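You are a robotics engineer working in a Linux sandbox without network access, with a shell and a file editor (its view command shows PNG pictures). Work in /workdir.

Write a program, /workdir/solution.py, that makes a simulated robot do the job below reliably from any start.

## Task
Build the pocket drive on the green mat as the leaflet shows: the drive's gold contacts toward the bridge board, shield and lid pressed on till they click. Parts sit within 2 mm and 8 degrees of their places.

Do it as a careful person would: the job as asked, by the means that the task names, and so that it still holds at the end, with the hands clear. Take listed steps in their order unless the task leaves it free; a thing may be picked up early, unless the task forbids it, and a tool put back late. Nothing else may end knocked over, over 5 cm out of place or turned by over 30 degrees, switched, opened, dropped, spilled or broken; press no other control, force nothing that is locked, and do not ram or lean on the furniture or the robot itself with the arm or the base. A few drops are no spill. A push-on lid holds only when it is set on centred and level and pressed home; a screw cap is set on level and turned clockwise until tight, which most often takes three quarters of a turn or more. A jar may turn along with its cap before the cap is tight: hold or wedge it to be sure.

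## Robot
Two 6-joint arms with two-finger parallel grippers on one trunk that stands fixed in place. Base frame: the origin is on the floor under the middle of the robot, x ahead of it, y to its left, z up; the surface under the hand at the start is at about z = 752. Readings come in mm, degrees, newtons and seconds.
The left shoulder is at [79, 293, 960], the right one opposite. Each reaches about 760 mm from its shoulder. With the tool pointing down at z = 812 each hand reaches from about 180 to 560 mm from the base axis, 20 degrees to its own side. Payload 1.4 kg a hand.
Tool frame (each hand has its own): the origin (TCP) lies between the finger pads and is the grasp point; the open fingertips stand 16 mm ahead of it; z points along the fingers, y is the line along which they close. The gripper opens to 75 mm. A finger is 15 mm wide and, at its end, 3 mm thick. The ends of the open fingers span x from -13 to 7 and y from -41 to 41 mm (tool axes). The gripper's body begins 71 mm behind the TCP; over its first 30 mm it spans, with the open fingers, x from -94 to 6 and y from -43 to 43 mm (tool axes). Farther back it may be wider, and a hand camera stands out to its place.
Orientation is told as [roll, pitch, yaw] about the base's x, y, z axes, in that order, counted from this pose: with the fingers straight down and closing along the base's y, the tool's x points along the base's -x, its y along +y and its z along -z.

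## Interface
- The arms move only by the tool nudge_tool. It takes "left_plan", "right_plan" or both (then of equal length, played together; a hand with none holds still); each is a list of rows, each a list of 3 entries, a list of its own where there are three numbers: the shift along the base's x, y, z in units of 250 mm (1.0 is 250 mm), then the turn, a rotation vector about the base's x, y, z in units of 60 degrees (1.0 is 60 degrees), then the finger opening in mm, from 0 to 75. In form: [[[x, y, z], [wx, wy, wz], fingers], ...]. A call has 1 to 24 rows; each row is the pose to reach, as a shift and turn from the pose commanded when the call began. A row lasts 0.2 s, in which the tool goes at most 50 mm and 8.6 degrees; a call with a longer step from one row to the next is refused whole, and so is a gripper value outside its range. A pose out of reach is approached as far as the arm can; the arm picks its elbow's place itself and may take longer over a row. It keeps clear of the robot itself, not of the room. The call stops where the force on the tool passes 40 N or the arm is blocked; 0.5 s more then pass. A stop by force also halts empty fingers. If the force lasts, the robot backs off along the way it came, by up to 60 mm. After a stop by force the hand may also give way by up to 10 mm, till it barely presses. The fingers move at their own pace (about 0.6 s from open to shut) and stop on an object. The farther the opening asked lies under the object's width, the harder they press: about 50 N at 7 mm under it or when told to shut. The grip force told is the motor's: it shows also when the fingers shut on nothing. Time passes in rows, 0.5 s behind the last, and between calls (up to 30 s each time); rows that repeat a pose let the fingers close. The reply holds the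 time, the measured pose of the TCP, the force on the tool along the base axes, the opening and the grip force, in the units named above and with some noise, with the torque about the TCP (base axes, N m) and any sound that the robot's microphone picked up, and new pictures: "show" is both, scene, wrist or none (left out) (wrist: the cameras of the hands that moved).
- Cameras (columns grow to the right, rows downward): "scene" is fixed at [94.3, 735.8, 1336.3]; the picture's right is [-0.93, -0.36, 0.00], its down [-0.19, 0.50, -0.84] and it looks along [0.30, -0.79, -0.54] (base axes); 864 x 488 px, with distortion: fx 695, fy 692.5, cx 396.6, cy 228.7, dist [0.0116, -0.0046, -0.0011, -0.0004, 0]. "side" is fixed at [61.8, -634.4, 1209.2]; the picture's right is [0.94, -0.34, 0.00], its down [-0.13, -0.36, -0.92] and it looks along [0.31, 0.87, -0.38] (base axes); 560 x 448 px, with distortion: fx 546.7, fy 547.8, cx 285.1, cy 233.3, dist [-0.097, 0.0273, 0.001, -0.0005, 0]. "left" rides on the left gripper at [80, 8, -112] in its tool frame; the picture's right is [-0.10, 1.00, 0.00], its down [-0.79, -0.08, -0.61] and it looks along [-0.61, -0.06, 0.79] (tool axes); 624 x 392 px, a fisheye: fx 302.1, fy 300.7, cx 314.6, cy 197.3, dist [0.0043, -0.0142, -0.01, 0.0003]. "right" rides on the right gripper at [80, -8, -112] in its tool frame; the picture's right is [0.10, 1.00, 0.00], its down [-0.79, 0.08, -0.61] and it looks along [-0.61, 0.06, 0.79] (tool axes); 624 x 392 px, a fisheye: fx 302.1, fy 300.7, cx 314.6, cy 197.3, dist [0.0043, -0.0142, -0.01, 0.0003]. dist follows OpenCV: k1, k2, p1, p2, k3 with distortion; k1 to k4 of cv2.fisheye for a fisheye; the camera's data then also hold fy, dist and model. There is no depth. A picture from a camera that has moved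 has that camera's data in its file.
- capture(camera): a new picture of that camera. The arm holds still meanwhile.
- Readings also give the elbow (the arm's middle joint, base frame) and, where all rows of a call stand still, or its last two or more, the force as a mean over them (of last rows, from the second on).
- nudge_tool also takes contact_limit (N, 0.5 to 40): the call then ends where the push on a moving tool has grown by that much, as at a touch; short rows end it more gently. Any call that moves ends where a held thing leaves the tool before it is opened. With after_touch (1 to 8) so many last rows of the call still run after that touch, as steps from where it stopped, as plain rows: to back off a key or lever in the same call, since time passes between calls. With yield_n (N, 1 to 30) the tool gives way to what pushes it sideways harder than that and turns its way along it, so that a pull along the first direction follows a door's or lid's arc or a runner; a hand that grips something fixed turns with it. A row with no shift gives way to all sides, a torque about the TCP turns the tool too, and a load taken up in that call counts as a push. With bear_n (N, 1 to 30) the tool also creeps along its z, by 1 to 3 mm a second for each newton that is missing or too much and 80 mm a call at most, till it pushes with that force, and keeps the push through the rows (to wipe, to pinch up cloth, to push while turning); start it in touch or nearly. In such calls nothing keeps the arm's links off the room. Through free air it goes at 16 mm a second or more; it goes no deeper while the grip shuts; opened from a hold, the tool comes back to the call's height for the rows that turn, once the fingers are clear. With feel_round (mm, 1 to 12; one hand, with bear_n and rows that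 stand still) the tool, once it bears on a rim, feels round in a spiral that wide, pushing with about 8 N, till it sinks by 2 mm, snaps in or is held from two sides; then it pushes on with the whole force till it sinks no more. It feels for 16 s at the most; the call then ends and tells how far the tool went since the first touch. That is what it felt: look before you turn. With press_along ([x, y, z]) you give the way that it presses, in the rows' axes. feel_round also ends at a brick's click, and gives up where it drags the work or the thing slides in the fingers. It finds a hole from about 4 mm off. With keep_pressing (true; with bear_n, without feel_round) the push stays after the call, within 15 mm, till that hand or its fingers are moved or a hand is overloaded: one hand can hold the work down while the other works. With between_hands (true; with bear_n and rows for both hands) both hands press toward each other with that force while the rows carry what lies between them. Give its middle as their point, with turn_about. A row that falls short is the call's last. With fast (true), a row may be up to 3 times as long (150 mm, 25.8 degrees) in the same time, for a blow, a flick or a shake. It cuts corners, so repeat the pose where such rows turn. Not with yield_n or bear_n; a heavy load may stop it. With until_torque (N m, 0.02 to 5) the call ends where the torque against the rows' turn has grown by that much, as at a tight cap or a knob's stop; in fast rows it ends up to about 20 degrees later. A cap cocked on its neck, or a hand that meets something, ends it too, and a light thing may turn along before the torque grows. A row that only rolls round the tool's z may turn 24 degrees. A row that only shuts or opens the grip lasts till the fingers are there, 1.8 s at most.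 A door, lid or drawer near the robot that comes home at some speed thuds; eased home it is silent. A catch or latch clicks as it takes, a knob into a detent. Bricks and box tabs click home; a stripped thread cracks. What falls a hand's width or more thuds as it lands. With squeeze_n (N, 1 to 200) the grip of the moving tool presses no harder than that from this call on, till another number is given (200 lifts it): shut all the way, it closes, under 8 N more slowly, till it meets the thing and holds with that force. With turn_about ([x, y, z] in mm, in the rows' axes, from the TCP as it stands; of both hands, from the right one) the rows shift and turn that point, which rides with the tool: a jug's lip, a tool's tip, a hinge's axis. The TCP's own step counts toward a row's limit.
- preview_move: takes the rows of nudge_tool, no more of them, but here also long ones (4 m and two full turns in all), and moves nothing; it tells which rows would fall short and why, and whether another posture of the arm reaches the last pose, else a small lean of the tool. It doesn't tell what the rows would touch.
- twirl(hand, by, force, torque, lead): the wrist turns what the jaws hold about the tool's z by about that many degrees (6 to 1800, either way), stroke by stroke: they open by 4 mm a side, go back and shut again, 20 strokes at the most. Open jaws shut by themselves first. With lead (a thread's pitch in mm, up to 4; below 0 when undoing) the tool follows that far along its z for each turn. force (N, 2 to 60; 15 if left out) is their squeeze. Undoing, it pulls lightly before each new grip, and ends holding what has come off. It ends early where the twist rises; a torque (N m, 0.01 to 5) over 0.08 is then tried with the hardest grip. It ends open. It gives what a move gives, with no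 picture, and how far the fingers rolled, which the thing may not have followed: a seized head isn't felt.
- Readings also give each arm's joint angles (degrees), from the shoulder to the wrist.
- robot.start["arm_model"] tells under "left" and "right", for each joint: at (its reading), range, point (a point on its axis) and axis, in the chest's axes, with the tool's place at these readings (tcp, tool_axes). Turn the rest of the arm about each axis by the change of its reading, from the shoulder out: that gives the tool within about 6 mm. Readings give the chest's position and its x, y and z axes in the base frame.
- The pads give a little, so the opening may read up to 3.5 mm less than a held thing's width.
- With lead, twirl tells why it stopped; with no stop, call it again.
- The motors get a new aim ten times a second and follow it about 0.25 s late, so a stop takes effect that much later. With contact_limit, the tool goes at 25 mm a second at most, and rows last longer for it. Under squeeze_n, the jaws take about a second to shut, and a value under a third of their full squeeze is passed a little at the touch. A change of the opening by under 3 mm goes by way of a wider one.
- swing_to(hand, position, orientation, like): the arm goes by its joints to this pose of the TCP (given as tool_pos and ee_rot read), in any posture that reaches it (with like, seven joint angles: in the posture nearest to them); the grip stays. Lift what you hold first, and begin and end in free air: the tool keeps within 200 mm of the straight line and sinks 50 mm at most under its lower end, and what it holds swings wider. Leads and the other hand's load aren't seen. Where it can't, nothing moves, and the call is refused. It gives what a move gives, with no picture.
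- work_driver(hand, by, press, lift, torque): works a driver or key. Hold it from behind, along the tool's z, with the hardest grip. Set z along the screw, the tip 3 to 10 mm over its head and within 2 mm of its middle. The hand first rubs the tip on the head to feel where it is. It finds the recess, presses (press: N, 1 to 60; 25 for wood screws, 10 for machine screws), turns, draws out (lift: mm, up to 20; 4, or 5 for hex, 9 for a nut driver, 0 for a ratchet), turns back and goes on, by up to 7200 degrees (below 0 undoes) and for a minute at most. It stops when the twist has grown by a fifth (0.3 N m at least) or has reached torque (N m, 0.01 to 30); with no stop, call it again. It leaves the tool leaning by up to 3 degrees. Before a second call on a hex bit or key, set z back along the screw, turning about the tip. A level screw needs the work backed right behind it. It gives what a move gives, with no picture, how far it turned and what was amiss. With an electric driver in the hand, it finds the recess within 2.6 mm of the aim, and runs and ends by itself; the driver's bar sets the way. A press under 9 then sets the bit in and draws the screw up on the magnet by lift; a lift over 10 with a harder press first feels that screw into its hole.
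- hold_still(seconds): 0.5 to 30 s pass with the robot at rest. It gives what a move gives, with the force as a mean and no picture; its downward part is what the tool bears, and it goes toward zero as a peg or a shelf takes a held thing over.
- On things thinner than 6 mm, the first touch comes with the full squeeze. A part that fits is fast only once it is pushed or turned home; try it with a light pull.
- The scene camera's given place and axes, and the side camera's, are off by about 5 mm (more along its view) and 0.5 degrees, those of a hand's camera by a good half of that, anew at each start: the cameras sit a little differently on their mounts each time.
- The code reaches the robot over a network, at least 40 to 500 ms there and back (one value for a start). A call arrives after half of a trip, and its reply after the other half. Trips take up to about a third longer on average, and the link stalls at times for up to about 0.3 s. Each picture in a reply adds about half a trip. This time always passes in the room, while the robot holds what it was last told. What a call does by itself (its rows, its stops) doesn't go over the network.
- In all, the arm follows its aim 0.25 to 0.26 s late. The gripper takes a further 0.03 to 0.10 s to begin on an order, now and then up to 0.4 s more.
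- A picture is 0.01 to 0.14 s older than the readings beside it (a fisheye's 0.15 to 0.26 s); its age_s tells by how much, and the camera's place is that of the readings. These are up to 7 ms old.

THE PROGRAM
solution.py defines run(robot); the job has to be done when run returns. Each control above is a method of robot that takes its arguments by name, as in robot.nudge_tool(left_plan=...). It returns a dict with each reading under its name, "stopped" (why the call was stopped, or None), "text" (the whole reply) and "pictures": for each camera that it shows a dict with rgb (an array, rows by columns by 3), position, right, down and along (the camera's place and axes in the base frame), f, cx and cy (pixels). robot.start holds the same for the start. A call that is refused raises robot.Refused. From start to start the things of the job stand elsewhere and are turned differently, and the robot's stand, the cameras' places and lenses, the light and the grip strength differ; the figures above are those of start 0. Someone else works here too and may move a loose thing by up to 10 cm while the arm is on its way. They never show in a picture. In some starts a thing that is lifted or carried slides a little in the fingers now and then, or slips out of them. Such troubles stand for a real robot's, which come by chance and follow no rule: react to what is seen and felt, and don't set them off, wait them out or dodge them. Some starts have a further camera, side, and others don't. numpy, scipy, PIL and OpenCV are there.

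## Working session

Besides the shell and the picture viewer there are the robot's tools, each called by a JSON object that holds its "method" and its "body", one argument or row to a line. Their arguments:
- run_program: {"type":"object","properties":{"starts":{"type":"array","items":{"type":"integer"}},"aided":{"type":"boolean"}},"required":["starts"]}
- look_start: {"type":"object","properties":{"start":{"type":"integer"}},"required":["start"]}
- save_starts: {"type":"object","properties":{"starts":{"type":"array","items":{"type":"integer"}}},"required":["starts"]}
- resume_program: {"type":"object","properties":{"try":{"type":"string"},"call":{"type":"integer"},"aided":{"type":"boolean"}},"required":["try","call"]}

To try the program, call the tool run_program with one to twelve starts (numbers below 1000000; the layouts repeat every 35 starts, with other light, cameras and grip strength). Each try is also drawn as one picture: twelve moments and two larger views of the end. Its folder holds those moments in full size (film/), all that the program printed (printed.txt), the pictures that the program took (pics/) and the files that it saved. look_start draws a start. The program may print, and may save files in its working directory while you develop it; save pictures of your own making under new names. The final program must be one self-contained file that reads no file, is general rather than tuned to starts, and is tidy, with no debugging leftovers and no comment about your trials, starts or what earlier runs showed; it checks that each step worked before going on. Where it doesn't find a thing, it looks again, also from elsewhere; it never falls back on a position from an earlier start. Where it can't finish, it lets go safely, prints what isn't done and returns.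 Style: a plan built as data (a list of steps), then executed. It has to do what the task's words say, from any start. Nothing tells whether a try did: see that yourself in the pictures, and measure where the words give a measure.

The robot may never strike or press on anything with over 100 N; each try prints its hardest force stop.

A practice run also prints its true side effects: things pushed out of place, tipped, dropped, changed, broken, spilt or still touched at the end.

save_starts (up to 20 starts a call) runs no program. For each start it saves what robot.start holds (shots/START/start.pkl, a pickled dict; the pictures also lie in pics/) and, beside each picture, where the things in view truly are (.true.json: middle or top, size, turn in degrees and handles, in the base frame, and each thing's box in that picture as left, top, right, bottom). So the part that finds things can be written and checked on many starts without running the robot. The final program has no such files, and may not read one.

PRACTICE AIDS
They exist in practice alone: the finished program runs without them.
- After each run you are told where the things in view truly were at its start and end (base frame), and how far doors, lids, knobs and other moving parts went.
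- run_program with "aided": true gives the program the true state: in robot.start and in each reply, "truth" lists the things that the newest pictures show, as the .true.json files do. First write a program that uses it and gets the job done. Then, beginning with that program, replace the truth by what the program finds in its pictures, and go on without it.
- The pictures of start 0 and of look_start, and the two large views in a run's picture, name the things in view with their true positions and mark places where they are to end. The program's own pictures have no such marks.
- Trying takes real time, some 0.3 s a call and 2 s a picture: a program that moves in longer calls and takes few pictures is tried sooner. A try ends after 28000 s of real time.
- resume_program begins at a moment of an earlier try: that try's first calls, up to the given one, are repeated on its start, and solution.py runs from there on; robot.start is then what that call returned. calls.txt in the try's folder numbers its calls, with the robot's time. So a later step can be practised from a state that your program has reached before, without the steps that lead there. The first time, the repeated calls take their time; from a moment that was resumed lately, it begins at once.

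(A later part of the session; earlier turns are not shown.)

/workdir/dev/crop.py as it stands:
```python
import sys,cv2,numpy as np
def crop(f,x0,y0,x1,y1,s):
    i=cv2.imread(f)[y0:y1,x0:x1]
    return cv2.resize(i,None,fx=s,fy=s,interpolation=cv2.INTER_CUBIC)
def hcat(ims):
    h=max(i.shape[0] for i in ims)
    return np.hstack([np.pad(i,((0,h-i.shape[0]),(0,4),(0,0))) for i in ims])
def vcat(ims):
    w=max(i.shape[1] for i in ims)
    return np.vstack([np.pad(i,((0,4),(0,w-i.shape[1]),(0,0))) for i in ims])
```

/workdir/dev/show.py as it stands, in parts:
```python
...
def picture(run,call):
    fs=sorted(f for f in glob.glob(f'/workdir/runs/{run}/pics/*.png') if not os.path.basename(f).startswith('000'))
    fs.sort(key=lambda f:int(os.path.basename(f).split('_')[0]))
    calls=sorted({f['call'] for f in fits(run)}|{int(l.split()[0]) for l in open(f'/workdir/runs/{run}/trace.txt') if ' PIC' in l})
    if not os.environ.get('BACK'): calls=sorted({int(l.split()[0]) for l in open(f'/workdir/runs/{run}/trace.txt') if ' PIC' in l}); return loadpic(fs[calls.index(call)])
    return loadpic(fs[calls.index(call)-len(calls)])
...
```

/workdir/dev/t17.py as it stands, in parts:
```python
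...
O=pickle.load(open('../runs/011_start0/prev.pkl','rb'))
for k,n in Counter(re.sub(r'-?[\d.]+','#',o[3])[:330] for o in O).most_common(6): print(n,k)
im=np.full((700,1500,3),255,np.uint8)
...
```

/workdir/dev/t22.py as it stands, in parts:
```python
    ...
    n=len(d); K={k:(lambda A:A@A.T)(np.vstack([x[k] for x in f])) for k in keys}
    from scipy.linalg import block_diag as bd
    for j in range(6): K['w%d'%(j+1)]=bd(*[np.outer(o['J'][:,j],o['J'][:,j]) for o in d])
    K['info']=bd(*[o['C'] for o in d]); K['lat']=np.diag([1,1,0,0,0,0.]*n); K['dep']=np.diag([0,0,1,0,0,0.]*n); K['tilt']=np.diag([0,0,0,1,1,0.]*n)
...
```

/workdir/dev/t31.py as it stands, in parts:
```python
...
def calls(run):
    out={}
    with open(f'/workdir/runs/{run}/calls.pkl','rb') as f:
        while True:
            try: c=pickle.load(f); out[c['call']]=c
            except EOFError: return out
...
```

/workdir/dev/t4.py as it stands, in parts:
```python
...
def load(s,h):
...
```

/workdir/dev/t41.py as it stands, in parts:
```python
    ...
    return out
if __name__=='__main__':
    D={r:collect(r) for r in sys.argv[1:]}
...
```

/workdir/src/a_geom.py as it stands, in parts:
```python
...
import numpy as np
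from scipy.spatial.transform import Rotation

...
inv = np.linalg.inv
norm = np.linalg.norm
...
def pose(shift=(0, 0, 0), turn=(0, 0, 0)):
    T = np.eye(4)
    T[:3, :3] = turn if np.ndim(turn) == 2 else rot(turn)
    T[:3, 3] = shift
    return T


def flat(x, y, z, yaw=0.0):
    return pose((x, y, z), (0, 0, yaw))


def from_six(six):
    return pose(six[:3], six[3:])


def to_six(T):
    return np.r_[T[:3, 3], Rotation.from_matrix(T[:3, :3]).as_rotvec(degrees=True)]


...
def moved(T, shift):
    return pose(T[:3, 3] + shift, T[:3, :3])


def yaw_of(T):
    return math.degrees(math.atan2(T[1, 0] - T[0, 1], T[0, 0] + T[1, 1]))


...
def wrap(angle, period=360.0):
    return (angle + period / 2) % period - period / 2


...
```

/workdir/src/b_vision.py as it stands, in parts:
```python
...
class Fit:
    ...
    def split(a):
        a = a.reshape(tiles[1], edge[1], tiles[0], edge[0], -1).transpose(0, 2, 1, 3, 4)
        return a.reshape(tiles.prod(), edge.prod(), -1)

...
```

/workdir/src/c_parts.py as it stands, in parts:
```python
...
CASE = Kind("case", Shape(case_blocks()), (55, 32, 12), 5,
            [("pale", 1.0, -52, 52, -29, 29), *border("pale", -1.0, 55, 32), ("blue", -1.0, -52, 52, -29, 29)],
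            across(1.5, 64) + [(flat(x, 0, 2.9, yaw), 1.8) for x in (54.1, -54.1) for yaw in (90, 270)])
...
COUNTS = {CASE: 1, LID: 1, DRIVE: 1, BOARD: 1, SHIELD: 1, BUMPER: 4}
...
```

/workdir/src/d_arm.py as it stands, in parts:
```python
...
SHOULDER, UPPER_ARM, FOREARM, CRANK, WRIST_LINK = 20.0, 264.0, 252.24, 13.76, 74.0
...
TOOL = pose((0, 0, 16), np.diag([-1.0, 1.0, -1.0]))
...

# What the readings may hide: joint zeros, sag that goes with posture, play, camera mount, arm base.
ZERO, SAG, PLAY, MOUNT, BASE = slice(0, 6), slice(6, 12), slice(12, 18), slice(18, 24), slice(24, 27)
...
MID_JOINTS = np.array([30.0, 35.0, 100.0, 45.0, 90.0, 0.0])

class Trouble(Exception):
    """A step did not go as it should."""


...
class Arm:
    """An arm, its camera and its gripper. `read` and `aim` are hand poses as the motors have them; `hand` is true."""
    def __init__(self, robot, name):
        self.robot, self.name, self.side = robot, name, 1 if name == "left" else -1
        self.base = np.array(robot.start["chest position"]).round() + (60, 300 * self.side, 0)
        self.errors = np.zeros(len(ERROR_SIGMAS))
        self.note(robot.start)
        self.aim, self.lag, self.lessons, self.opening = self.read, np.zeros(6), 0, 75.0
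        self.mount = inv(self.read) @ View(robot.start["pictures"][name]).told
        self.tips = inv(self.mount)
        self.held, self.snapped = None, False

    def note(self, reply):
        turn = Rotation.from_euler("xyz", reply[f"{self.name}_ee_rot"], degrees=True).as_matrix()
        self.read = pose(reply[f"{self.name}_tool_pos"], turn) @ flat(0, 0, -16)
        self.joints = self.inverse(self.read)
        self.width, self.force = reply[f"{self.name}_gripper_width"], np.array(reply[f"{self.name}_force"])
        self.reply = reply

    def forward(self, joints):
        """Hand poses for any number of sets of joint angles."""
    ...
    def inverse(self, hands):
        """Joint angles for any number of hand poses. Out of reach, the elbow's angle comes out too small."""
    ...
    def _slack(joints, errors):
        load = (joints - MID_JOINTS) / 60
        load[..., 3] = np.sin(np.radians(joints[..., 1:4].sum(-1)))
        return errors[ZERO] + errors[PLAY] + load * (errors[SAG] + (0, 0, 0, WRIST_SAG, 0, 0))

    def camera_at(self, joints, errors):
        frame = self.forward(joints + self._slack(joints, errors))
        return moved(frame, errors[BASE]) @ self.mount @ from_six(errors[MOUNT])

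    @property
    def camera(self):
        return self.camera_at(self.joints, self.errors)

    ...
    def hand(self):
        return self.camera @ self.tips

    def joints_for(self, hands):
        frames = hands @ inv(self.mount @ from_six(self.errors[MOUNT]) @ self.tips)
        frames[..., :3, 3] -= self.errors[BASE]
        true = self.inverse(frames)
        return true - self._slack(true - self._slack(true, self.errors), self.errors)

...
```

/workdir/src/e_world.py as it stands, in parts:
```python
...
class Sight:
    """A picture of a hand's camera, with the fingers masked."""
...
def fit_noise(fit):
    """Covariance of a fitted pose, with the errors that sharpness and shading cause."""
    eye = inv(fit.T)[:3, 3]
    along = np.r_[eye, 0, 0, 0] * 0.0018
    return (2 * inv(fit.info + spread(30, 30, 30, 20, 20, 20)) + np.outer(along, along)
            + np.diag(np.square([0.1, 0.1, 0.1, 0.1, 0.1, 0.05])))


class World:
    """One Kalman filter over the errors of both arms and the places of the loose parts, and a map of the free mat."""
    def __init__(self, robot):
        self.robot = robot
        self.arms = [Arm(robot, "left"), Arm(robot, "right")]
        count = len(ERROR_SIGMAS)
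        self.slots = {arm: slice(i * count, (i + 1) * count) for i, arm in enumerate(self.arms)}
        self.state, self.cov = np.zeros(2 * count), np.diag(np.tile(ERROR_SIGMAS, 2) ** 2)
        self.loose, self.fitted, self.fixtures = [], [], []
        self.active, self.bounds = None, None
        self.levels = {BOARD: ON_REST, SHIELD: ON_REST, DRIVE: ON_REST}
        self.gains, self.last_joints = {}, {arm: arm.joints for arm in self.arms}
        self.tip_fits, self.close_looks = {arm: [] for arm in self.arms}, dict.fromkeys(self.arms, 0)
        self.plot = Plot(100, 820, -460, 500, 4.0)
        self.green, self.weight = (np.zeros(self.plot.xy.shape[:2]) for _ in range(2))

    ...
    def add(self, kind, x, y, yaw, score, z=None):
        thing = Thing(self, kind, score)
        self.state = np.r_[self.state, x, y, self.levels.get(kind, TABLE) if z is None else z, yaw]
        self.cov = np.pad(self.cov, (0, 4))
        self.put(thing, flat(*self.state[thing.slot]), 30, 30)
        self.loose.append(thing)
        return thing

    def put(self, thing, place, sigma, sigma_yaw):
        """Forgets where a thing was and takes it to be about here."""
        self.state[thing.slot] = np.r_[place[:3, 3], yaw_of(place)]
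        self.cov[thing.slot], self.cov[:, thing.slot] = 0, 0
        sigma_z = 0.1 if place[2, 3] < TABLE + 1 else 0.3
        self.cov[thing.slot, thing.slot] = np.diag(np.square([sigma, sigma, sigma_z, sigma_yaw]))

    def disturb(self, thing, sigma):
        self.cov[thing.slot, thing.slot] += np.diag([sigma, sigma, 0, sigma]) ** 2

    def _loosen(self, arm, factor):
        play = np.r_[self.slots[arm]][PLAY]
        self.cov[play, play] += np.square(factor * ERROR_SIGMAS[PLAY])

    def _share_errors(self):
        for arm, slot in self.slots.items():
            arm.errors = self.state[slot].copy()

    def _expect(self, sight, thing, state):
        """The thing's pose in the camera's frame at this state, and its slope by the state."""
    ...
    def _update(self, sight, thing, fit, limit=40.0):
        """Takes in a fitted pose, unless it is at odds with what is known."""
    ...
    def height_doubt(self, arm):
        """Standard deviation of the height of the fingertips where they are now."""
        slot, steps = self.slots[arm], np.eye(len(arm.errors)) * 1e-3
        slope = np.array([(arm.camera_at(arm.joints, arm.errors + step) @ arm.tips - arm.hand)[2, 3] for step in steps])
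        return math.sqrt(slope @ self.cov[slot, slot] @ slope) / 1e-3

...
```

```bash
cd /workdir/dev && cat > t42.py <<'EOF'
from lib import *
D=pickle.load(open('obs.pkl','rb'))
class Fake:
    def __init__(s,n): s.start=pickle.load(open(f'/workdir/shots/{n%35}/start.pkl','rb'))
def six(Ts): return np.c_[Ts[:,:3,3],Rotation.from_matrix(Ts[:,:3,:3]).as_rotvec(degrees=True)]
TERMS={'lin':6,'grav':4,'roll':4,'scale':1,'lens':4,'axis':4,'link':3}
OFF={}; n=15
for k,v in TERMS.items(): OFF[k]=slice(n,n+v); n+=v
N=n
def cam(arm,q,e):
    a=np.radians([q[:,1],q[:,1]+q[:,2]-CRANK,q[:,1]+q[:,2]+q[:,3]]); s=np.sin(a); r=np.radians(q[:,5])
    d=e[:6]+(q-MID_JOINTS)/60*e[OFF['lin']]; g=e[OFF['grav']]; h=e[OFF['roll']]
    d[:,1]+=g[0]*(s[0]-.6)+g[1]*(s[1]-.85); d[:,2]+=g[2]*(s[1]-.85); d[:,3]+=(.9+g[3])*s[2]+h[0]*np.cos(r)+h[2]*np.sin(r); d[:,4]+=h[1]*np.sin(r)+h[3]*np.cos(r)
    F=arm.forward(q+d); F[:,:3,3]+=e[12:15]
    ax=e[OFF['axis']]; B=pose(arm.base)@pose(turn=(ax[0],ax[1],0))@pose(-arm.base)
    return B@F@arm.mount@from_six(e[6:12])
def batch(run,model,small=False,sg={}):
    arms=[Arm(Fake(int(run.split('start')[1])),n) for n in('left','right')]
    obs=[o for o in D[run] if small or o['kind'] in('case','lid','drive')]
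    keys=sorted({(o['kind'],)+tuple(round(x) for x in o['truth']) for o in obs})
    k=np.array([keys.index((o['kind'],)+tuple(round(x) for x in o['truth'])) for o in obs]); a=np.array([int(o['arm']=='right') for o in obs])
    q=np.array([arms[i].inverse(o['read']) for i,o in zip(a,obs)]); T=np.array([o['T'] for o in obs])
    W=np.array([np.linalg.cholesky(inv(o['noise']+np.diag([.6,.6,.4,.2,.2,.15])**2)).T for o in obs])
    sig=np.r_[1,1.3,1.3,2.5,2.5,2.5,3,3,3,.3,.3,.3,2,2,2,np.full(N-15,1e-4)]
    for m in model.split():
        if m=='mount': sig[9:12]=2
        else: sig[OFF[m]]=sg.get(m,1)
    K=np.array([kk[1:] for kk in keys],float)
    def raw(E,O):
        C=np.where((a==0)[:,None,None],cam(arms[0],q,E[0]),cam(arms[1],q,E[1])); P=np.array([inv(flat(*p)) for p in K+O])[k]
        TT=T.copy(); TT[:,:3,3]*=1+E[a,OFF['scale'].start][:,None]/100
        return six(P@C@TT)
    E=np.zeros((2,N)); O=np.zeros((len(keys),4)); S=np.r_[sig,sig,np.tile([.4,.4,.15,.4],len(keys))]
    for it in range(6):
        R=raw(E,O); J=np.zeros((len(obs),6,len(S)))
        for i in np.flatnonzero(sig>1e-3):
            E2=E.copy(); E2[:,i]+=1e-3; J[np.arange(len(obs)),:,a*N+i]=(raw(E2,O)-R)/1e-3
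        for i in range(4):
            O2=O.copy(); O2[:,i]+=1e-3; J[np.arange(len(obs)),:,2*N+4*k+i]=(raw(E,O2)-R)/1e-3
        r=np.einsum('nij,nj->ni',W,R); chi=(r**2).sum(1); w=1/np.sqrt(1+chi/30) if it>1 else np.ones(len(obs))
        A=((W@J)*w[:,None,None]).reshape(-1,len(S)); x=np.r_[E.ravel(),O.ravel()]
        x=x-np.linalg.solve(A.T@A+np.diag(S**-2),A.T@(r*w[:,None]).ravel()+x/S**2); E=x[:2*N].reshape(2,N); O=x[2*N:].reshape(-1,4)
    for o,qq in zip(obs,q): o['q']=qq
    return obs,raw(E,O),E,(30*np.log(1+chi/30)).sum()+((x/S)**2).sum()
if __name__=='__main__':
  for model in sys.argv[1:]:
    Rs=[];cs=[];Es=[]
    for run in D:
        obs,R,e,c=batch(run,model); Rs.append(R); cs.append(round(c)); Es.append(e)
    R=np.vstack(Rs); Es=np.vstack(Es)
    print(f'{model:22s}',sum(cs),cs,np.sqrt((R**2).mean(0)))
    for m in model.split()[-1:]:
        sl=slice(9,12) if m=='mount' else OFF[m]; print('    ',m,Es[:,sl].mean(0),Es[:,sl].std(0))
EOF
time python t42.py "" lin grav roll scale axis mount "lin grav roll scale axis mount"
```

```text
                       3602 [456, 734, 208, 341, 345, 226, 326, 332, 634] [14.23  2.85  3.92  1.25  1.44  3.8 ]
lin                    3216 [358, 625, 190, 302, 313, 214, 291, 309, 614] [14.17  2.83  3.95  1.22  1.44  3.78]
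     lin [-0.39  0.15 -0.11 -0.03 -0.25  0.03] [0.55 0.46 0.41 0.55 0.43 0.11]
grav                   3439 [429, 673, 202, 336, 328, 222, 319, 316, 614] [14.19  2.86  3.95  1.23  1.44  3.79]
     grav [0.27 0.33 0.23 0.01] [0.53 0.7  0.53 0.66]
roll                   3460 [425, 699, 201, 326, 330, 218, 304, 325, 632] [14.22  2.86  3.91  1.24  1.44  3.8 ]
     roll [-0.06  0.14 -0.11 -0.16] [0.68 0.37 0.28 0.64]
scale                  3535 [435, 728, 206, 325, 341, 220, 320, 328, 632] [14.23  2.85  3.93  1.24  1.44  3.8 ]
     scale [0.44] [0.55]
axis                   3007 [387, 597, 203, 237, 308, 160, 271, 240, 604] [14.17  2.86  3.9   1.22  1.47  3.79]
     axis [-0.11 -0.82  0.    0.  ] [0.51 0.57 0.   0.  ]
mount                  3542 [449, 726, 198, 333, 341, 222, 319, 323, 631] [14.22  2.85  3.92  1.26  1.44  3.8 ]
     mount [-0.4   0.14  0.  ] [0.45 0.56 0.89]
lin grav roll scale axis mount 2513 [297, 482, 170, 190, 266, 146, 202, 176, 584] [14.17  2.88  3.91  1.19  1.45  3.78]
     mount [-0.07  0.5   0.03] [0.82 0.6  0.77]
real	0m30.940s
user	0m29.762s
sys	0m0.815s
```

```bash
cd /workdir/dev && cat > t43.py <<'EOF'
from t42 import *
run=sys.argv[1]
obs,R,e,c=batch(run,sys.argv[2]); print(c,e[:,:15],e[:,OFF['axis']],sep='\n')
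last=None
for o,r in zip(obs,R):
    key=(o['arm'],o['kind'],tuple((o['q']/6).round()))
    if key==last: continue
    last=key
    print(o['call'],o['arm'][0],o['kind'][:4],(o['held'] or '-')[:4],o['q'].round().astype(int),int(norm(o['T'][:3,3])),f"{o['seen']:.1f}",r.round(1))
EOF
python t43.py 017_start5 "axis"
```

```text
596.6338296840398
[[  1.1    0.71   0.07  -2.51   2.75  -2.19  -1.31  -1.     1.79  -0.7    0.23   0.25 -10.72  -0.86  -3.43]
 [  0.69   2.26  -0.37  -3.19   2.87   2.93  -2.41   1.01  -2.02  -0.47   0.32   0.37 -13.09   0.49   0.77]]
[[-0.37 -1.33  0.    0.  ]
 [ 0.43 -1.75  0.    0.  ]]
3 r case - [  41   63   37   76  101 -109] 248 1.0 [ 0.3 -0.2  2.4  0.6  2.5 -0.2]
3 r driv - [  41   63   37   76  101 -109] 283 0.8 [ 1.6  0.1  2.9 -0.2 -1.3 -0.3]
6 r lid - [ 42  29 105  48  88  -3] 267 1.0 [-0.3 -1.1 -2.1 -0.7 -0.7 -0.1]
7 r case - [ 19  67  41  69  76 107] 190 0.9 [-0.8 -1.1  0.8  0.2 -0.5  0.1]
11 l driv - [ 19  59  39  71  88 -11] 231 1.0 [0.5 0.3 0.5 0.7 0.3 0.2]
12 l driv - [  29   46   65   68   99 -105] 238 1.0 [ 0.6  0.2 -0.2  2.7 -1.5  0.3]
13 l case - [32 60 55 44 89  3] 186 1.0 [-0.   0.6  0.5 -0.3  0.1  0.2]
13 l lid - [32 60 55 44 89  3] 263 1.0 [-0.  -0.8 -0.5 -0.8 -0.4  0.4]
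18 r case - [  41   75   32   71  102 -109] 167 1.0 [ 0.2 -0.2  0.2  0.4  0.5 -0.1]
28 r case - [42 44 81 58 87 -5] 188 1.0 [ 0.2 -0.2  0.3 -0.3  0.1 -0.2]
37 l case brid [ 56  51  76  56  88 -90] 168 0.9 [-0.3 -0.   0.5 -0.3  0.1 -0. ]
40 l case brid [ 56  41  95  47  88 -91] 168 0.8 [ 0.1 -0.1 -0.3 -0.2  0.1  0. ]
41 l case brid [ 56  42  96  44  87 -91] 162 0.8 [ 0.2 -0.2 -0.2 -0.2  0.2  0.1]
44 l case - [ 56  40  95  48  88 -91] 175 0.9 [-0.2 -0.5  0.6 -0.2  0.3  0.2]
52 l case chip [ 57  52  73  58  87 -90] 165 0.9 [ 0.   0.2  0.3 -0.3 -0.1 -0.1]
53 l case chip [ 57  53  75  54  87 -90] 153 0.9 [-0.2 -0.1 -0.1 -0.3 -0.1 -0.1]
54 l case chip [ 58  41  95  46  87 -90] 160 0.8 [ 0.1  0.1 -0.1 -0.2  0.2  0.1]
68 l case bump [ 57  52  73  59  87 -89] 168 0.9 [ 0.2  0.6 -0.4 -0.  -0.2 -0.3]
69 l case bump [ 57  53  74  55  87 -89] 155 0.9 [ 0.2 -0.4 -0.6 -0.3 -0.2 -0.2]
70 l case bump [ 60  62  56  65  87 -87] 157 0.9 [-0.   0.5  0.3  0.6 -0.4 -0.2]
71 l case bump [ 60  62  56  64  87 -87] 155 0.9 [ 0.3 -0.2 -0.6  0.4 -0.6  0. ]
77 l case - [ 60  62  53  68  87 -87] 167 1.0 [-0.2  0.   1.4  0.5  0.2  0.1]
85 l case bump [ 57  52  73  58  87 -90] 168 0.9 [-0.4  0.1  0.3 -0.2 -0.  -0.1]
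86 l case bump [ 57  53  74  56  87 -90] 156 0.9 [ 0.2 -0.4 -0.4 -0.2 -0.1  0. ]
87 l case bump [ 60  45  88  50  87 -87] 151 0.9 [0.  0.  0.3 0.2 0.1 0.1]
88 l case bump [ 60  46  88  49  87 -87] 146 0.9 [ 0.1  0.1 -0.3  0.2 -0.   0.1]
91 l case - [ 60  44  87  52  87 -86] 158 1.0 [-0.1 -0.4  1.   0.2  0.2  0.2]
100 r case bump [ 31  32 110  41  86  88] 166 0.9 [ 0.1  0.3  0.5  0.9 -0.1 -0.1]
103 r case bump [ 31  35 109  39  86  88] 149 0.8 [-0.1  0.8 -0.5  0.7 -0.1 -0.1]
104 r case bump [ 25  39 101  44  86  83] 144 0.3 [-0.4 -0.1 -0.2  1.9 -0.1 -0. ]
105 r case bump [ 25  40 101  44  86  83] 139 0.3 [-0.4 -0.  -1.   1.9 -0.2  0. ]
108 r case - [ 25  38 100  47  86  83] 153 0.4 [-0.8 -1.   0.6  1.  -0.1 -0.1]
123 r case bump [37 42 92 50 86  5] 172 0.9 [ 0.1 -0.2  0.2 -0.1  0.1  0. ]
126 r case bump [37 44 93 47 86  5] 156 0.9 [-0.   0.3 -0.9 -0.4  0.1 -0.1]
127 r case bump [41 49 82 53 86 10] 148 0.9 [-0.2  0.2 -0.5  0.  -0.3  0.1]
134 l driv - [ 12  63  49  72  87 106] 174 1.0 [ 0.2  0.  -0.8  0.4  0.  -0.1]
140 l case driv [52 65 48 69 88 -4] 161 0.5 [ 0.6 -0.3 -1.4  1.  -0.7 -0.1]
141 l case driv [52 65 49 69 87 -5] 159 0.5 [-0.   0.  -0.   1.3 -0.8 -0.2]
143 l case driv [52 68 45 72 87 -5] 154 0.5 [ 0.1 -0.2 -0.2  0.7 -0.7 -0.1]
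152 r lid - [ 25  41  94  49  87 -85] 171 1.0 [-0.2 -0.3  0.5  1.   1.4  0.1]
157 r case lid [ 50  37 101  46  87 -73] 163 0.3 [-0.5  1.3 -2.6  4.4  3.8  0.8]
165 r case - [ 47  37 102  46  87 -76] 165 1.0 [-1.1  0.   3.3 -1.1 -1.   0.1]
```

```bash
cd /workdir/dev && python - <<'EOF'
import pickle,numpy as np
s=pickle.load(open('/workdir/shots/5/start.pkl','rb'))
m=s['arm_model']['left']
for k,v in m.items():
    if isinstance(v,list) and isinstance(v[0],dict):
        for j in v: print(j)
    else: print(k,v)
for n in (0,3,5,7,4): print(n,pickle.load(open(f'/workdir/shots/{n}/start.pkl','rb'))['chest position'])
EOF
cat > t44.py <<'EOF'
from t42 import *
import t42
for r in D: D[r]=[o for o in D[r] if o['seen']>0.6 and not (r=='017_start4' and o['kind']=='lid')]
del D['014_start0']
for run in D:
    obs,R,e,c=batch(run,'axis'); print(run,round(c),len(obs),np.sqrt((R**2).mean(0)))
    for i in (0,1): print('     ',e[i,:6].round(1),e[i,12:15].round(1),e[i,OFF['axis']][:2])
EOF
sed -i 's/\.3,\.3,\.3,2,2,2,np/.3,.3,.3,15,15,15,np/' t42.py; python t44.py
```

```text
at [27.05, 9.21, 0.0, 86.8, 83.89, 90.28, 26.72]
range [[-148.0, 173.0], [-88.0, 118.0], [0.0, 0.0], [2.0, 175.0], [-88.0, 88.0], [2.0, 178.0], [-118.0, 118.0]]
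point [[60.0, 300.0, -40.9], [77.8, 290.9, 0.0], [77.8, 290.9, 0.0], [115.4, 271.7, 260.6], [338.0, 158.0, 294.6], [373.3, 140.0, 220.7], [338.3, 158.1, 185.3]]
axis [[0.0, 0.0, -1.0], [0.4548, 0.8906, 0.0], [0.0, 0.0, 0.0], [0.4548, 0.8906, 0.0], [0.4548, 0.8906, 0.0], [0.8906, -0.4548, 0.0017], [-0.0037, -0.0035, 1.0]]
slides [False, False, False, False, False, False, False]
tcp [294.8, 158.8, 54.1]
tool_axes [[-1.0, 0.0059, -0.0037], [0.0059, 1.0, 0.0035], [0.0037, 0.0035, -1.0]]
0 [0.0, -0.0, 960.0]
3 [-0.0, -0.1, 960.0]
5 [0.1, -0.1, 960.0]
7 [-0.1, -0.0, 960.1]
4 [0.2, 0.0, 960.1]
017_start4 261 40 [0.33 0.63 0.81 0.38 0.4  0.11]
      [-0.9  1.9 -1.   4.9 -0.2 -2. ] [13.6 -2.5 -6.9] [-0.71 -1.34]
      [ 0.2  0.5  0.  -0.9 -0.3  4.7] [-0.5 -4.4  4.6] [-0.29 -0.3 ]
017_start5 302 45 [0.41 0.36 0.94 0.62 0.6  0.13]
      [ 0.9  0.6  0.1 -2.7  2.6 -2.4] [-11.6  -1.1  -2.8] [-0.29 -1.21]
      [ 0.5  2.2 -0.8 -3.   2.8  2.8] [-14.7   1.    3. ] [ 0.15 -1.48]
017_start7 186 33 [0.42 0.25 0.73 0.62 0.54 0.28]
      [ 0.   0.4 -1.   2.5  2.   0.3] [ 7.5 -4.8 -1.4] [0.53 0.16]
      [-0.2  0.6  0.4 -0.6 -1.  -1.4] [ 2.2 -3.1  3.7] [ 0.01 -0.3 ]
017_start2 108 19 [0.34 0.55 0.72 0.76 0.72 0.2 ]
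      [-0.1  1.6 -0.7  6.5 -1.4 -2.5] [24.7  2.  -5. ] [ 0.44 -0.84]
      [-0.3  0.7  0.3  0.3 -1.  -4. ] [ 3.8 -1.1 -2.8] [-0.16 -0.92]
015_start3 267 46 [0.42 0.47 0.88 0.42 0.47 0.19]
      [-0.1  1.6 -0.4  2.6  0.5  1.7] [9.7 1.4 1.2] [-0.28 -0.81]
      [-0.3  0.6 -0.2 -1.   0.1 -1.2] [-1.  -3.7  8.8] [-0.07  0.93]
015_start1 136 39 [0.26 0.31 0.61 0.23 0.28 0.11]
      [-0.9 -0.5  0.7  1.8 -3.3  2.7] [ 9.1  5.  -2. ] [ 0.84 -0.19]
      [ 0.3  0.7 -0.1 -1.   1.6  2. ] [-5.6 -0.2 -4.7] [ 0.13 -1.19]
015_start2 146 29 [0.29 0.5  0.56 0.59 0.5  0.2 ]
      [-0.3  0.3 -0.   6.1 -1.5 -2.6] [25.2 -0.2 -4.7] [ 0.95 -0.33]
      [-0.2 -0.   0.6  0.3 -1.  -3.9] [ 6.7  0.3 -0.1] [-0.84 -0.35]
015_start31 166 34 [0.39 0.29 0.69 0.35 0.35 0.1 ]
      [-0.2  0.6  0.6 -3.4  0.3  0.9] [-11.6  -0.5  -0.8] [ 0.28 -0.93]
      [ 0.3  0.1  0.5 -1.3  1.  -2.1] [-4.5 -1.1  4.7] [-1.04 -1.38]
```

```bash
cd /workdir/dev && cat > t44.py <<'EOF'
from t42 import *
import t42
for r in D: D[r]=[o for o in D[r] if o['seen']>0.6 and not (r=='017_start4' and o['kind']=='lid')]
del D['014_start0']
base=t42.cam
def m2(arm,q,e):
    C=base(arm,q,e); e2=e.copy(); e2[3:6]=0; C2=base(arm,q,e2)
    tip=inv(arm.mount)@TOOL
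    C[:,:3,3]+=((C2@tip)-(C@tip))[:,:3,3]; return C
def report(name,model,**k):
    cs=[];Rs=[];Es=[]
    for run in D:
        obs,R,e,c=batch(run,model,**k); cs.append(round(c)); Rs.append(R); Es.append(e)
    print(f'{name:6s}{model:20s}',sum(cs),cs,np.sqrt((np.vstack(Rs)**2).mean(0))); return np.array(Es)
if __name__=='__main__':
    E=report('M1',''); 
    for run,e in zip(D,E):
        for i,n in enumerate(('left','right')):
            arm=Arm(Fake(int(run.split('start')[1])),n); q=arm.joints
            print(run,n[0],e[i,:6].round(1),e[i,12:15].round(1),'start',((arm.forward(q)@TOOL)-(arm.forward(q+e[i,:6])@TOOL))[:3,3].round(1))
    for m in('axis','grav','lin','scale','roll','mount','grav scale','axis scale'): 
        E=report('M1',m); sl=slice(9,12) if m=='mount' else OFF[m.split()[0]]; print('          ',E[:,:,sl].mean((0,1)),E[:,:,sl].std((0,1)))
    t42.cam=m2; report('M2',''); report('M2','axis')
EOF
python t44.py
```

```text
M1                         2005 [300, 410, 192, 172, 295, 198, 192, 246] [0.47 0.54 1.03 0.55 0.49 0.17]
017_start4 l [-0.6 -0.2 -0.6  5.1  0.1 -1.7] [16.2 -1.6 -9.5] start [ 13.8 -14.2  -7.3]
017_start4 r [ 0.3  0.5 -0.  -1.   0.1  4.7] [-0.  -6.   6.1] start [-3.8 -6.   3.1]
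017_start5 l [ 1.2 -0.9  0.4 -2.8  3.1 -2.3] [-9.2  0.4 -5.3] start [-9.5 -0.5 -0.1]
017_start5 r [ 0.7  1.  -0.9 -3.   3.4  2.9] [-14.1  -0.6   5.3] start [-11.8  11.9   1.2]
017_start7 l [ 0.1  1.2 -1.   2.2  2.3  0.3] [ 7.2 -3.6  1.6] start [-0.6 -7.3  1.2]
017_start7 r [-0.2  0.2  0.5 -0.6 -0.9 -1.4] [ 2.4 -3.4  3.5] start [ 0.3 -0.7  3.1]
017_start2 l [ 0.1  1.2 -0.4  6.4 -1.1 -2.3] [27.7  3.7 -2.8] start [ 22.1 -11.2  -1.8]
017_start2 r [-0.2 -0.1  0.5  0.2 -0.6 -3.9] [ 5.4 -2.1 -2.5] start [2.4 4.6 1.4]
015_start3 l [-0.   0.7 -0.3  2.6  0.8  1.8] [11.   1.7  2.1] start [ 7.1 -4.7  0.4]
015_start3 r [-0.3  1.3 -0.6 -0.6 -0.3 -1.2] [-1.6 -3.8  6.3] start [-4.6 -2.   4.5]
015_start1 l [-0.7  0.3  0.5  1.7 -2.7  3. ] [10.5  7.4  0.2] start [8.9 0.3 0.4]
015_start1 r [ 0.4 -0.4  0.4 -1.2  2.   2.1] [-3.1 -0.2 -3.2] start [-3.8  1.4  0.9]
015_start2 l [-0.4  2.  -0.3  5.5 -0.9 -2.5] [25.9  0.9  1.9] start [ 17.6 -11.7   3.1]
015_start2 r [ 0.1  0.5  0.5  0.2 -0.2 -3.8] [ 7.8 -1.9  1.1] start [2.8 3.8 4.3]
015_start31 l [ 0.2 -0.1  0.8 -3.4  1.   1.3] [-8.6  1.6 -2.1] start [-10.1   4.2   4.8]
015_start31 r [ 0.1  0.1  0.8 -1.6  2.7 -2.4] [-6.6  1.3  5.3] start [-8.   4.8  5.5]
M1    axis                 1572 [261, 302, 186, 108, 267, 136, 146, 166] [0.36 0.43 0.77 0.5  0.48 0.17]
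           [-0.02 -0.66  0.    0.  ] [0.55 0.63 0.   0.  ]
M1    grav                 1909 [273, 384, 184, 169, 284, 193, 183, 239] [0.44 0.49 0.99 0.53 0.49 0.17]
           [ 0.29  0.36  0.15 -0.21] [0.4  0.71 0.37 0.44]
M1    lin                  1812 [252, 351, 178, 157, 275, 185, 178, 236] [0.41 0.43 0.96 0.52 0.48 0.17]
           [-0.29  0.11 -0.14 -0.04 -0.25  0.03] [0.4  0.5  0.35 0.53 0.39 0.1 ]
M1    scale                1954 [280, 406, 189, 165, 292, 191, 188, 243] [0.46 0.5  1.02 0.54 0.49 0.17]
           [0.42] [0.51]
M1    roll                 1905 [280, 371, 185, 165, 288, 190, 184, 242] [0.47 0.53 1.01 0.53 0.48 0.17]
           [-0.17  0.18 -0.11 -0.16] [0.23 0.33 0.25 0.38]
M1    mount                1951 [296, 406, 179, 163, 290, 193, 183, 241] [0.46 0.53 1.03 0.55 0.49 0.17]
           [-0.44  0.16  0.01] [0.48 0.53 0.82]
M1    grav scale           1881 [266, 382, 183, 163, 283, 185, 181, 238] [0.44 0.46 0.98 0.53 0.49 0.17]
           [ 0.31  0.28  0.   -0.16] [0.4  0.66 0.32 0.44]
M1    axis scale           1523 [248, 298, 184, 103, 265, 134, 133, 158] [0.37 0.43 0.73 0.49 0.48 0.17]
           [ 0.04 -0.58  0.    0.  ] [0.59 0.6  0.   0.  ]
M2                         2699 [472, 501, 221, 304, 385, 260, 285, 271] [0.79 1.03 1.25 0.55 0.5  0.17]
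M2    axis                 2292 [381, 448, 219, 238, 343, 231, 241, 191] [0.65 0.82 1.12 0.53 0.55 0.17]
```

```bash
cd /workdir/dev && cat > t45.py <<'EOF'
from t44 import *
E=report('M1','axis')
for q1 in (-10,0,10,20):
  for qr in ((17,88,75),(30,100,50),(45,80,55),(10,110,60)):
    res=[]
    for run,e in zip(D,E):
        for i,n in enumerate(('left','right')):
            arm=Arm(Fake(int(run.split('start')[1])),n) if run==list(D)[0] else arms[i]
            if run==list(D)[0]: arms=(globals().get('arms',[])[:i]+[arm]) if i else [arm]
    for run,e in zip(D,E):
        for i,arm in enumerate(arms):
            q=np.r_[q1,qr,90,q1]; ax=e[i,OFF['axis']]; B=pose(arm.base)@pose(turn=(ax[0],ax[1],0))@pose(-arm.base)
            res.append((e[i,12:15]+((B@arm.forward(q+e[i,:6])@TOOL)-(arm.forward(q)@TOOL))[:3,3])*(1,arm.side,1))
    print(q1,qr,np.mean(res,0),np.std(res,0))
EOF
python t45.py
```

```text
M1    axis                 1572 [261, 302, 186, 108, 267, 136, 146, 166] [0.36 0.43 0.77 0.5  0.48 0.17]
-10 (17, 88, 75) [0.63 1.22 0.76] [1.96 3.39 3.02]
-10 (30, 100, 50) [0.55 1.54 0.73] [1.35 2.95 3.19]
-10 (45, 80, 55) [0.48 1.67 0.68] [1.49 2.81 3.58]
-10 (10, 110, 60) [0.63 1.29 0.79] [1.58 3.34 2.91]
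0 (17, 88, 75) [0.72 1.68 0.59] [1.79 2.08 2.72]
0 (30, 100, 50) [0.62 2.27 0.53] [1.15 1.85 2.84]
0 (45, 80, 55) [0.57 2.46 0.45] [1.22 1.95 3.15]
0 (10, 110, 60) [0.7  1.87 0.64] [1.43 1.99 2.67]
10 (17, 88, 75) [0.9  2.12 0.26] [1.71 2.27 2.48]
10 (30, 100, 50) [0.83 2.99 0.18] [1.06 2.42 2.54]
10 (45, 80, 55) [0.79 3.23 0.04] [0.99 2.76 2.77]
10 (10, 110, 60) [0.87 2.42 0.35] [1.41 2.11 2.49]
20 (17, 88, 75) [ 1.14  2.53 -0.22] [1.7  3.74 2.3 ]
20 (30, 100, 50) [ 1.15  3.66 -0.33] [1.11 4.   2.31]
20 (45, 80, 55) [ 1.15  3.95 -0.54] [0.89 4.37 2.46]
20 (10, 110, 60) [ 1.14  2.94 -0.07] [1.47 3.59 2.36]
```

```bash
cd /workdir && python - <<'EOF'
p='/workdir/src/d_arm.py'; s=open(p).read()
old=s[s.index("# What the readings may hide"):s.index("class Trouble")]
new='''# What the readings may hide: joint zeros, sag that goes with posture, play, camera mount, and the arm's own mount.
ZERO, SAG, PLAY, MOUNT, BASE = (slice(i, i + 6) for i in range(0, 30, 6))
ERROR_SIGMAS = np.array([[0.8, 1.1, 1.0, 3.0, 2.5, 2.5], [0.4, 0.4, 0.4, 0.5, 0.4, 0.15], [0.13, 0.1, 0.07, 0.12, 0.14, 0.1],
                         [3.0, 3.0, 3.0, 0.4, 0.4, 0.4], [2.5, 3.0, 3.5, 0.6, 0.7, 0.01]]).ravel()
WRIST_SAG = 0.9
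MID_JOINTS = np.array([30.0, 35.0, 100.0, 45.0, 90.0, 0.0])
# The posture in which the readings tell the fingertips' place best.
HOME_JOINTS = np.array([3.0, 30.0, 100.0, 50.0, 90.0, 3.0])


'''
s=s.replace(old,new)
s=s.replace("""        self.errors = np.zeros(len(ERROR_SIGMAS))
        self.note(robot.start)
""","""        self.home = pose(self.forward(HOME_JOINTS)[:3, 3])
        self.errors = np.zeros(len(ERROR_SIGMAS))
        self.errors[BASE] = (0, 0, 0, 0.25 * self.side, -0.6, 0)
        self.note(robot.start)
""")
s=s.replace("""    def camera_at(self, joints, errors):
        frame = self.forward(joints + self._slack(joints, errors))
        return moved(frame, errors[BASE]) @ self.mount @ from_six(errors[MOUNT])
""","""    def error_covariance(self):
        mix = np.eye(len(ERROR_SIGMAS))
        mix[BASE, ZERO][:3] = (self.home - self.forward(HOME_JOINTS + np.eye(6)))[:, :3, 3].T
        return mix @ np.diag(ERROR_SIGMAS ** 2) @ mix.T

    def _footing(self, errors):
        return self.home @ from_six(errors[BASE]) @ inv(self.home)

    def camera_at(self, joints, errors):
        frame = self._footing(errors) @ self.forward(joints + self._slack(joints, errors))
        return frame @ self.mount @ from_six(errors[MOUNT])
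""")
s=s.replace("""        frames = hands @ inv(self.mount @ from_six(self.errors[MOUNT]) @ self.tips)
        frames[..., :3, 3] -= self.errors[BASE]
        true = self.inverse(frames)
""","""        to_tips = self.mount @ from_six(self.errors[MOUNT]) @ self.tips
        true = self.inverse(inv(self._footing(self.errors)) @ hands @ inv(to_tips))
""")
open(p,'w').write(s)
p='/workdir/src/e_world.py'; s=open(p).read()
s=s.replace("""        self.state, self.cov = np.zeros(2 * count), np.diag(np.tile(ERROR_SIGMAS, 2) ** 2)
""","""        self.state = np.concatenate([arm.errors for arm in self.arms])
        self.cov = block_diag(*(arm.error_covariance() for arm in self.arms))
""")
open(p,'w').write(s)
p='/workdir/src/a_geom.py'; s=open(p).read()
s=s.replace("from scipy.spatial","from scipy.linalg import block_diag\nfrom scipy.spatial")
open(p,'w').write(s)
EOF
cd dev && cat > t46.py <<'EOF'
"""replays the fits through the filter; error of the hand's height at each grip"""
from t31 import *
import re
D=pickle.load(open('obs.pkl','rb'))
trace=lambda *a:None
import lib; lib.trace=trace
class Fake:
    def __init__(s,n): s.start=pickle.load(open(f'/workdir/shots/{n%35}/start.pkl','rb'))
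KN={k.name:k for k in COUNTS}
def grips(run):
    out={}; last=None; prev=None
    for l in open(f'/workdir/runs/{run}/trace.txt'):
        w=l.split()
        if len(w)>1 and w[1]=='gripped': last=int(w[0])
        if len(w)>1 and w[1]=='touch' and last: out[last]=float(re.findall(r'-?[\d.]+',l)[3]); last=None
    return out
CACHE={}
def replay(run,verbose=False,extra=None):
    if run not in CACHE: CACHE[run]=calls(run),grips(run)
    C,G=CACHE[run]; world=World(Fake(int(run.split('start')[1]))); things={}; out=[]; chis=[]
    A={a.name:a for a in world.arms}; obs=[o for o in D[run] if not (run=='017_start4' and o['kind']=='lid')]
    for n,c in C.items():
        arm=A[c['arm']]; arm.joints=arm.inverse(c['read'])
        if c['reply'].get('truth') is not None and any(o['call']==n for o in obs):
            keep=np.ones(len(world.state)); keep[world.slots[arm]][PLAY]=math.exp(-0.4-np.abs(arm.joints-world.last_joints[arm]).mean()/10); world.last_joints[arm]=arm.joints
            world.state,world.cov=world.state*keep,world.cov*np.outer(keep,keep); sl=world.slots[arm]; world.cov[sl,sl]+=np.diag((1-keep[sl]**2)*ERROR_SIGMAS**2); world._share_errors()
        for o in obs:
            if o['call']!=n: continue
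            arm.tips=o['tips']; sight=Sight(None,arm,arm.joints,None); k=KN[o['kind']]
            th=next((t for (kk,x,y),t in things.items() if kk==o['kind'] and math.dist((x,y),o['truth'][:2])<4),None)
            P=sight.camera@o['T']
            if th is None: th=things[(o['kind'],*o['truth'][:2])]=world.add(k,*P[:2,3],yaw_of(P),1,z=o['truth'][2])
            if k is CASE: world.disturb(th,.3)
            if abs(wrap(yaw_of(P)-yaw_of(th.place)))>20: world.put(th,flat(*P[:2,3],o['truth'][2],yaw_of(P)),30,30)
            lib.fit_noise=(lambda f,o=o:o['noise'] if extra is None else extra(o))
            T,slope=world._expect(sight,th,world.state); r=to_six(inv(T)@o['T']); S=slope@world.cov@slope.T+lib.fit_noise(None)
            chis.append((k.big,o['seen'],r@inv(S)@r,*r))
            for _ in range(2):
                if world._update(sight,th,Fit(o['T'],None)): break
                world.disturb(th,2.); world._loosen(arm,3.)
        if n in G and abs(G[n])<6:
            true=c['hand'][2,3]+G[n]+0.4
            out.append((run[4:],n,c['hand'][2,3]-true,arm.hand[2,3]-true,world.height_doubt(arm)))
    return out,chis
RUNS=[r for r in D if r!='014_start0']
def evaluate(name,extra=None,verbose=False):
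    out=[];chis=[]
    for run in RUNS: o,c=replay(run,extra=extra); out+=o; chis+=c
    a=np.array([o[2:] for o in out]); chis=np.array(chis)
    if verbose:
        for o in out: print(*o[:2],np.array(o[2:]))
    big=chis[chis[:,0]==1]; small=chis[chis[:,0]==0]
    print(name,'old rms',np.sqrt((a[:,0]**2).mean()).round(2),'new mean,rms,max',a[:,1].mean().round(2),np.sqrt((a[:,1]**2).mean()).round(2),np.abs(a[:,1]).max().round(1),'doubt',a[:,2].mean().round(2),'chi big',np.percentile(big[:,2],[50,90,98]).round(),'small',np.percentile(small[:,2],[50,90]).round(),'small z',np.median(small[:,5]).round(2))
if __name__=='__main__': evaluate('new',verbose=True)
EOF
time python t46.py
```

```text
start4 36 [0.85 1.25 0.62]
start4 51 [-1.21 -0.03  0.73]
start4 68 [0.91 0.2  0.74]
start4 84 [1.86 3.02 0.96]
start4 97 [2.92 4.23 1.24]
start4 135 [ 0.76 -0.03  0.91]
start5 34 [1.83 2.33 0.58]
start5 49 [-0.52  1.03  0.71]
start5 66 [0.01 1.28 0.88]
start5 82 [-1.16  0.74  0.73]
start5 97 [3.06 2.23 0.77]
start5 121 [3.95 5.38 1.02]
start7 40 [3.11 2.61 0.67]
start7 57 [4.   2.12 1.19]
start3 33 [0.37 0.85 0.62]
start3 57 [4.17 4.57 0.66]
start3 76 [0.9  0.27 0.71]
start3 90 [0.37 0.16 0.7 ]
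start3 107 [1.16 1.5  0.68]
start3 124 [-0.5   0.28  0.94]
start1 36 [0.35 1.43 0.62]
start1 49 [0.28 1.25 0.79]
start1 68 [0.2  0.46 0.65]
start1 109 [-5.96 -4.39  0.86]
start2 22 [1.44 1.19 0.64]
start2 35 [2.43 1.63 0.69]
start2 53 [1.98 1.94 0.57]
start2 71 [1.93 4.16 1.19]
start2 84 [3.84 2.   0.85]
start31 27 [1.05 2.17 0.54]
start31 40 [-0.09  1.73  0.71]
start31 58 [0.04 1.25 0.66]
start31 71 [0.79 1.6  0.63]
start31 87 [0.22 1.23 0.79]
new old rms 2.16 new mean,rms,max 1.52 2.25 5.4 doubt 0.77 chi big [ 4. 14. 28.] small [4. 9.] small z -1.33
real	0m48.938s
user	0m48.703s
sys	0m0.187s
```

```bash
cd /workdir/dev && cat > t47.py <<'EOF'
from t46 import *
def ex(small,big=0,tilt=0):
    def f(o):
        eye=inv(o['T'])[:3,3]; k=KN[o['kind']]; a=np.r_[eye,0,0,0]*(big if k.big else small)
        return o['noise']+np.outer(a,a)+np.diag([0,0,0,tilt,tilt,0])**2
    return f
evaluate('s.03',ex(.03),True)
evaluate('s.03 b.003',ex(.03,.003))
evaluate('s.03 b.003 t.3',ex(.03,.003,.3))
EOF
time python t47.py | awk 'NF<8{printf "%s ", $0; if(++n%3==0)print ""} NF>=8{print "\n"$0}'
```

```text
start4 36 [0.85 0.15 1.09] start4 51 [-1.21  0.18  0.99] start4 68 [ 0.91 -0.74  0.97] 
start4 84 [1.86 1.06 1.53] start4 97 [2.92 3.28 1.88] start4 135 [ 0.76 -1.49  1.18] 
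start5 34 [1.83 1.27 1.09] start5 49 [-0.52  0.28  0.92] start5 66 [0.01 0.18 1.22] 
start5 82 [-1.16  0.14  0.95] start5 97 [3.06 1.37 0.98] start5 121 [3.95 4.9  1.16] 
start7 40 [3.11 1.69 1.23] start7 57 [4.   1.44 1.71] start3 33 [0.37 0.29 0.97] 
start3 57 [4.17 4.46 0.77] start3 76 [ 0.9  -0.18  0.82] start3 90 [ 0.37 -0.39  0.82] 
start3 107 [1.16 1.22 0.87] start3 124 [-0.5  -0.15  1.19] start1 36 [0.35 0.58 0.91] 
start1 49 [0.28 0.54 1.  ] start1 68 [ 0.2  -0.4   0.88] start1 109 [-5.96 -3.77  1.29] 
start2 22 [1.44 1.08 0.97] start2 35 [2.43 1.71 0.93] start2 53 [1.98 1.51 0.68] 
start2 71 [1.93 3.22 2.13] start2 84 [3.84 2.66 1.17] start31 27 [1.05 1.55 0.78] 
start31 40 [-0.09  1.38  0.84] start31 58 [0.04 0.77 0.81] start31 71 [0.79 0.92 0.77] 
start31 87 [0.22 0.74 0.92] 
s.03 old rms 2.16 new mean,rms,max 0.93 1.83 4.9 doubt 1.07 chi big [ 4. 14. 28.] small [3. 7.] small z -1.58

s.03 b.003 old rms 2.16 new mean,rms,max 0.92 1.83 5.1 doubt 1.11 chi big [ 3. 13. 27.] small [3. 7.] small z -1.61

s.03 b.003 t.3 old rms 2.16 new mean,rms,max 0.98 1.85 5.0 doubt 1.14 chi big [ 2.  9. 16.] small [2. 6.] small z -1.6
real	2m14.622s
user	2m14.100s
sys	0m0.290s
```

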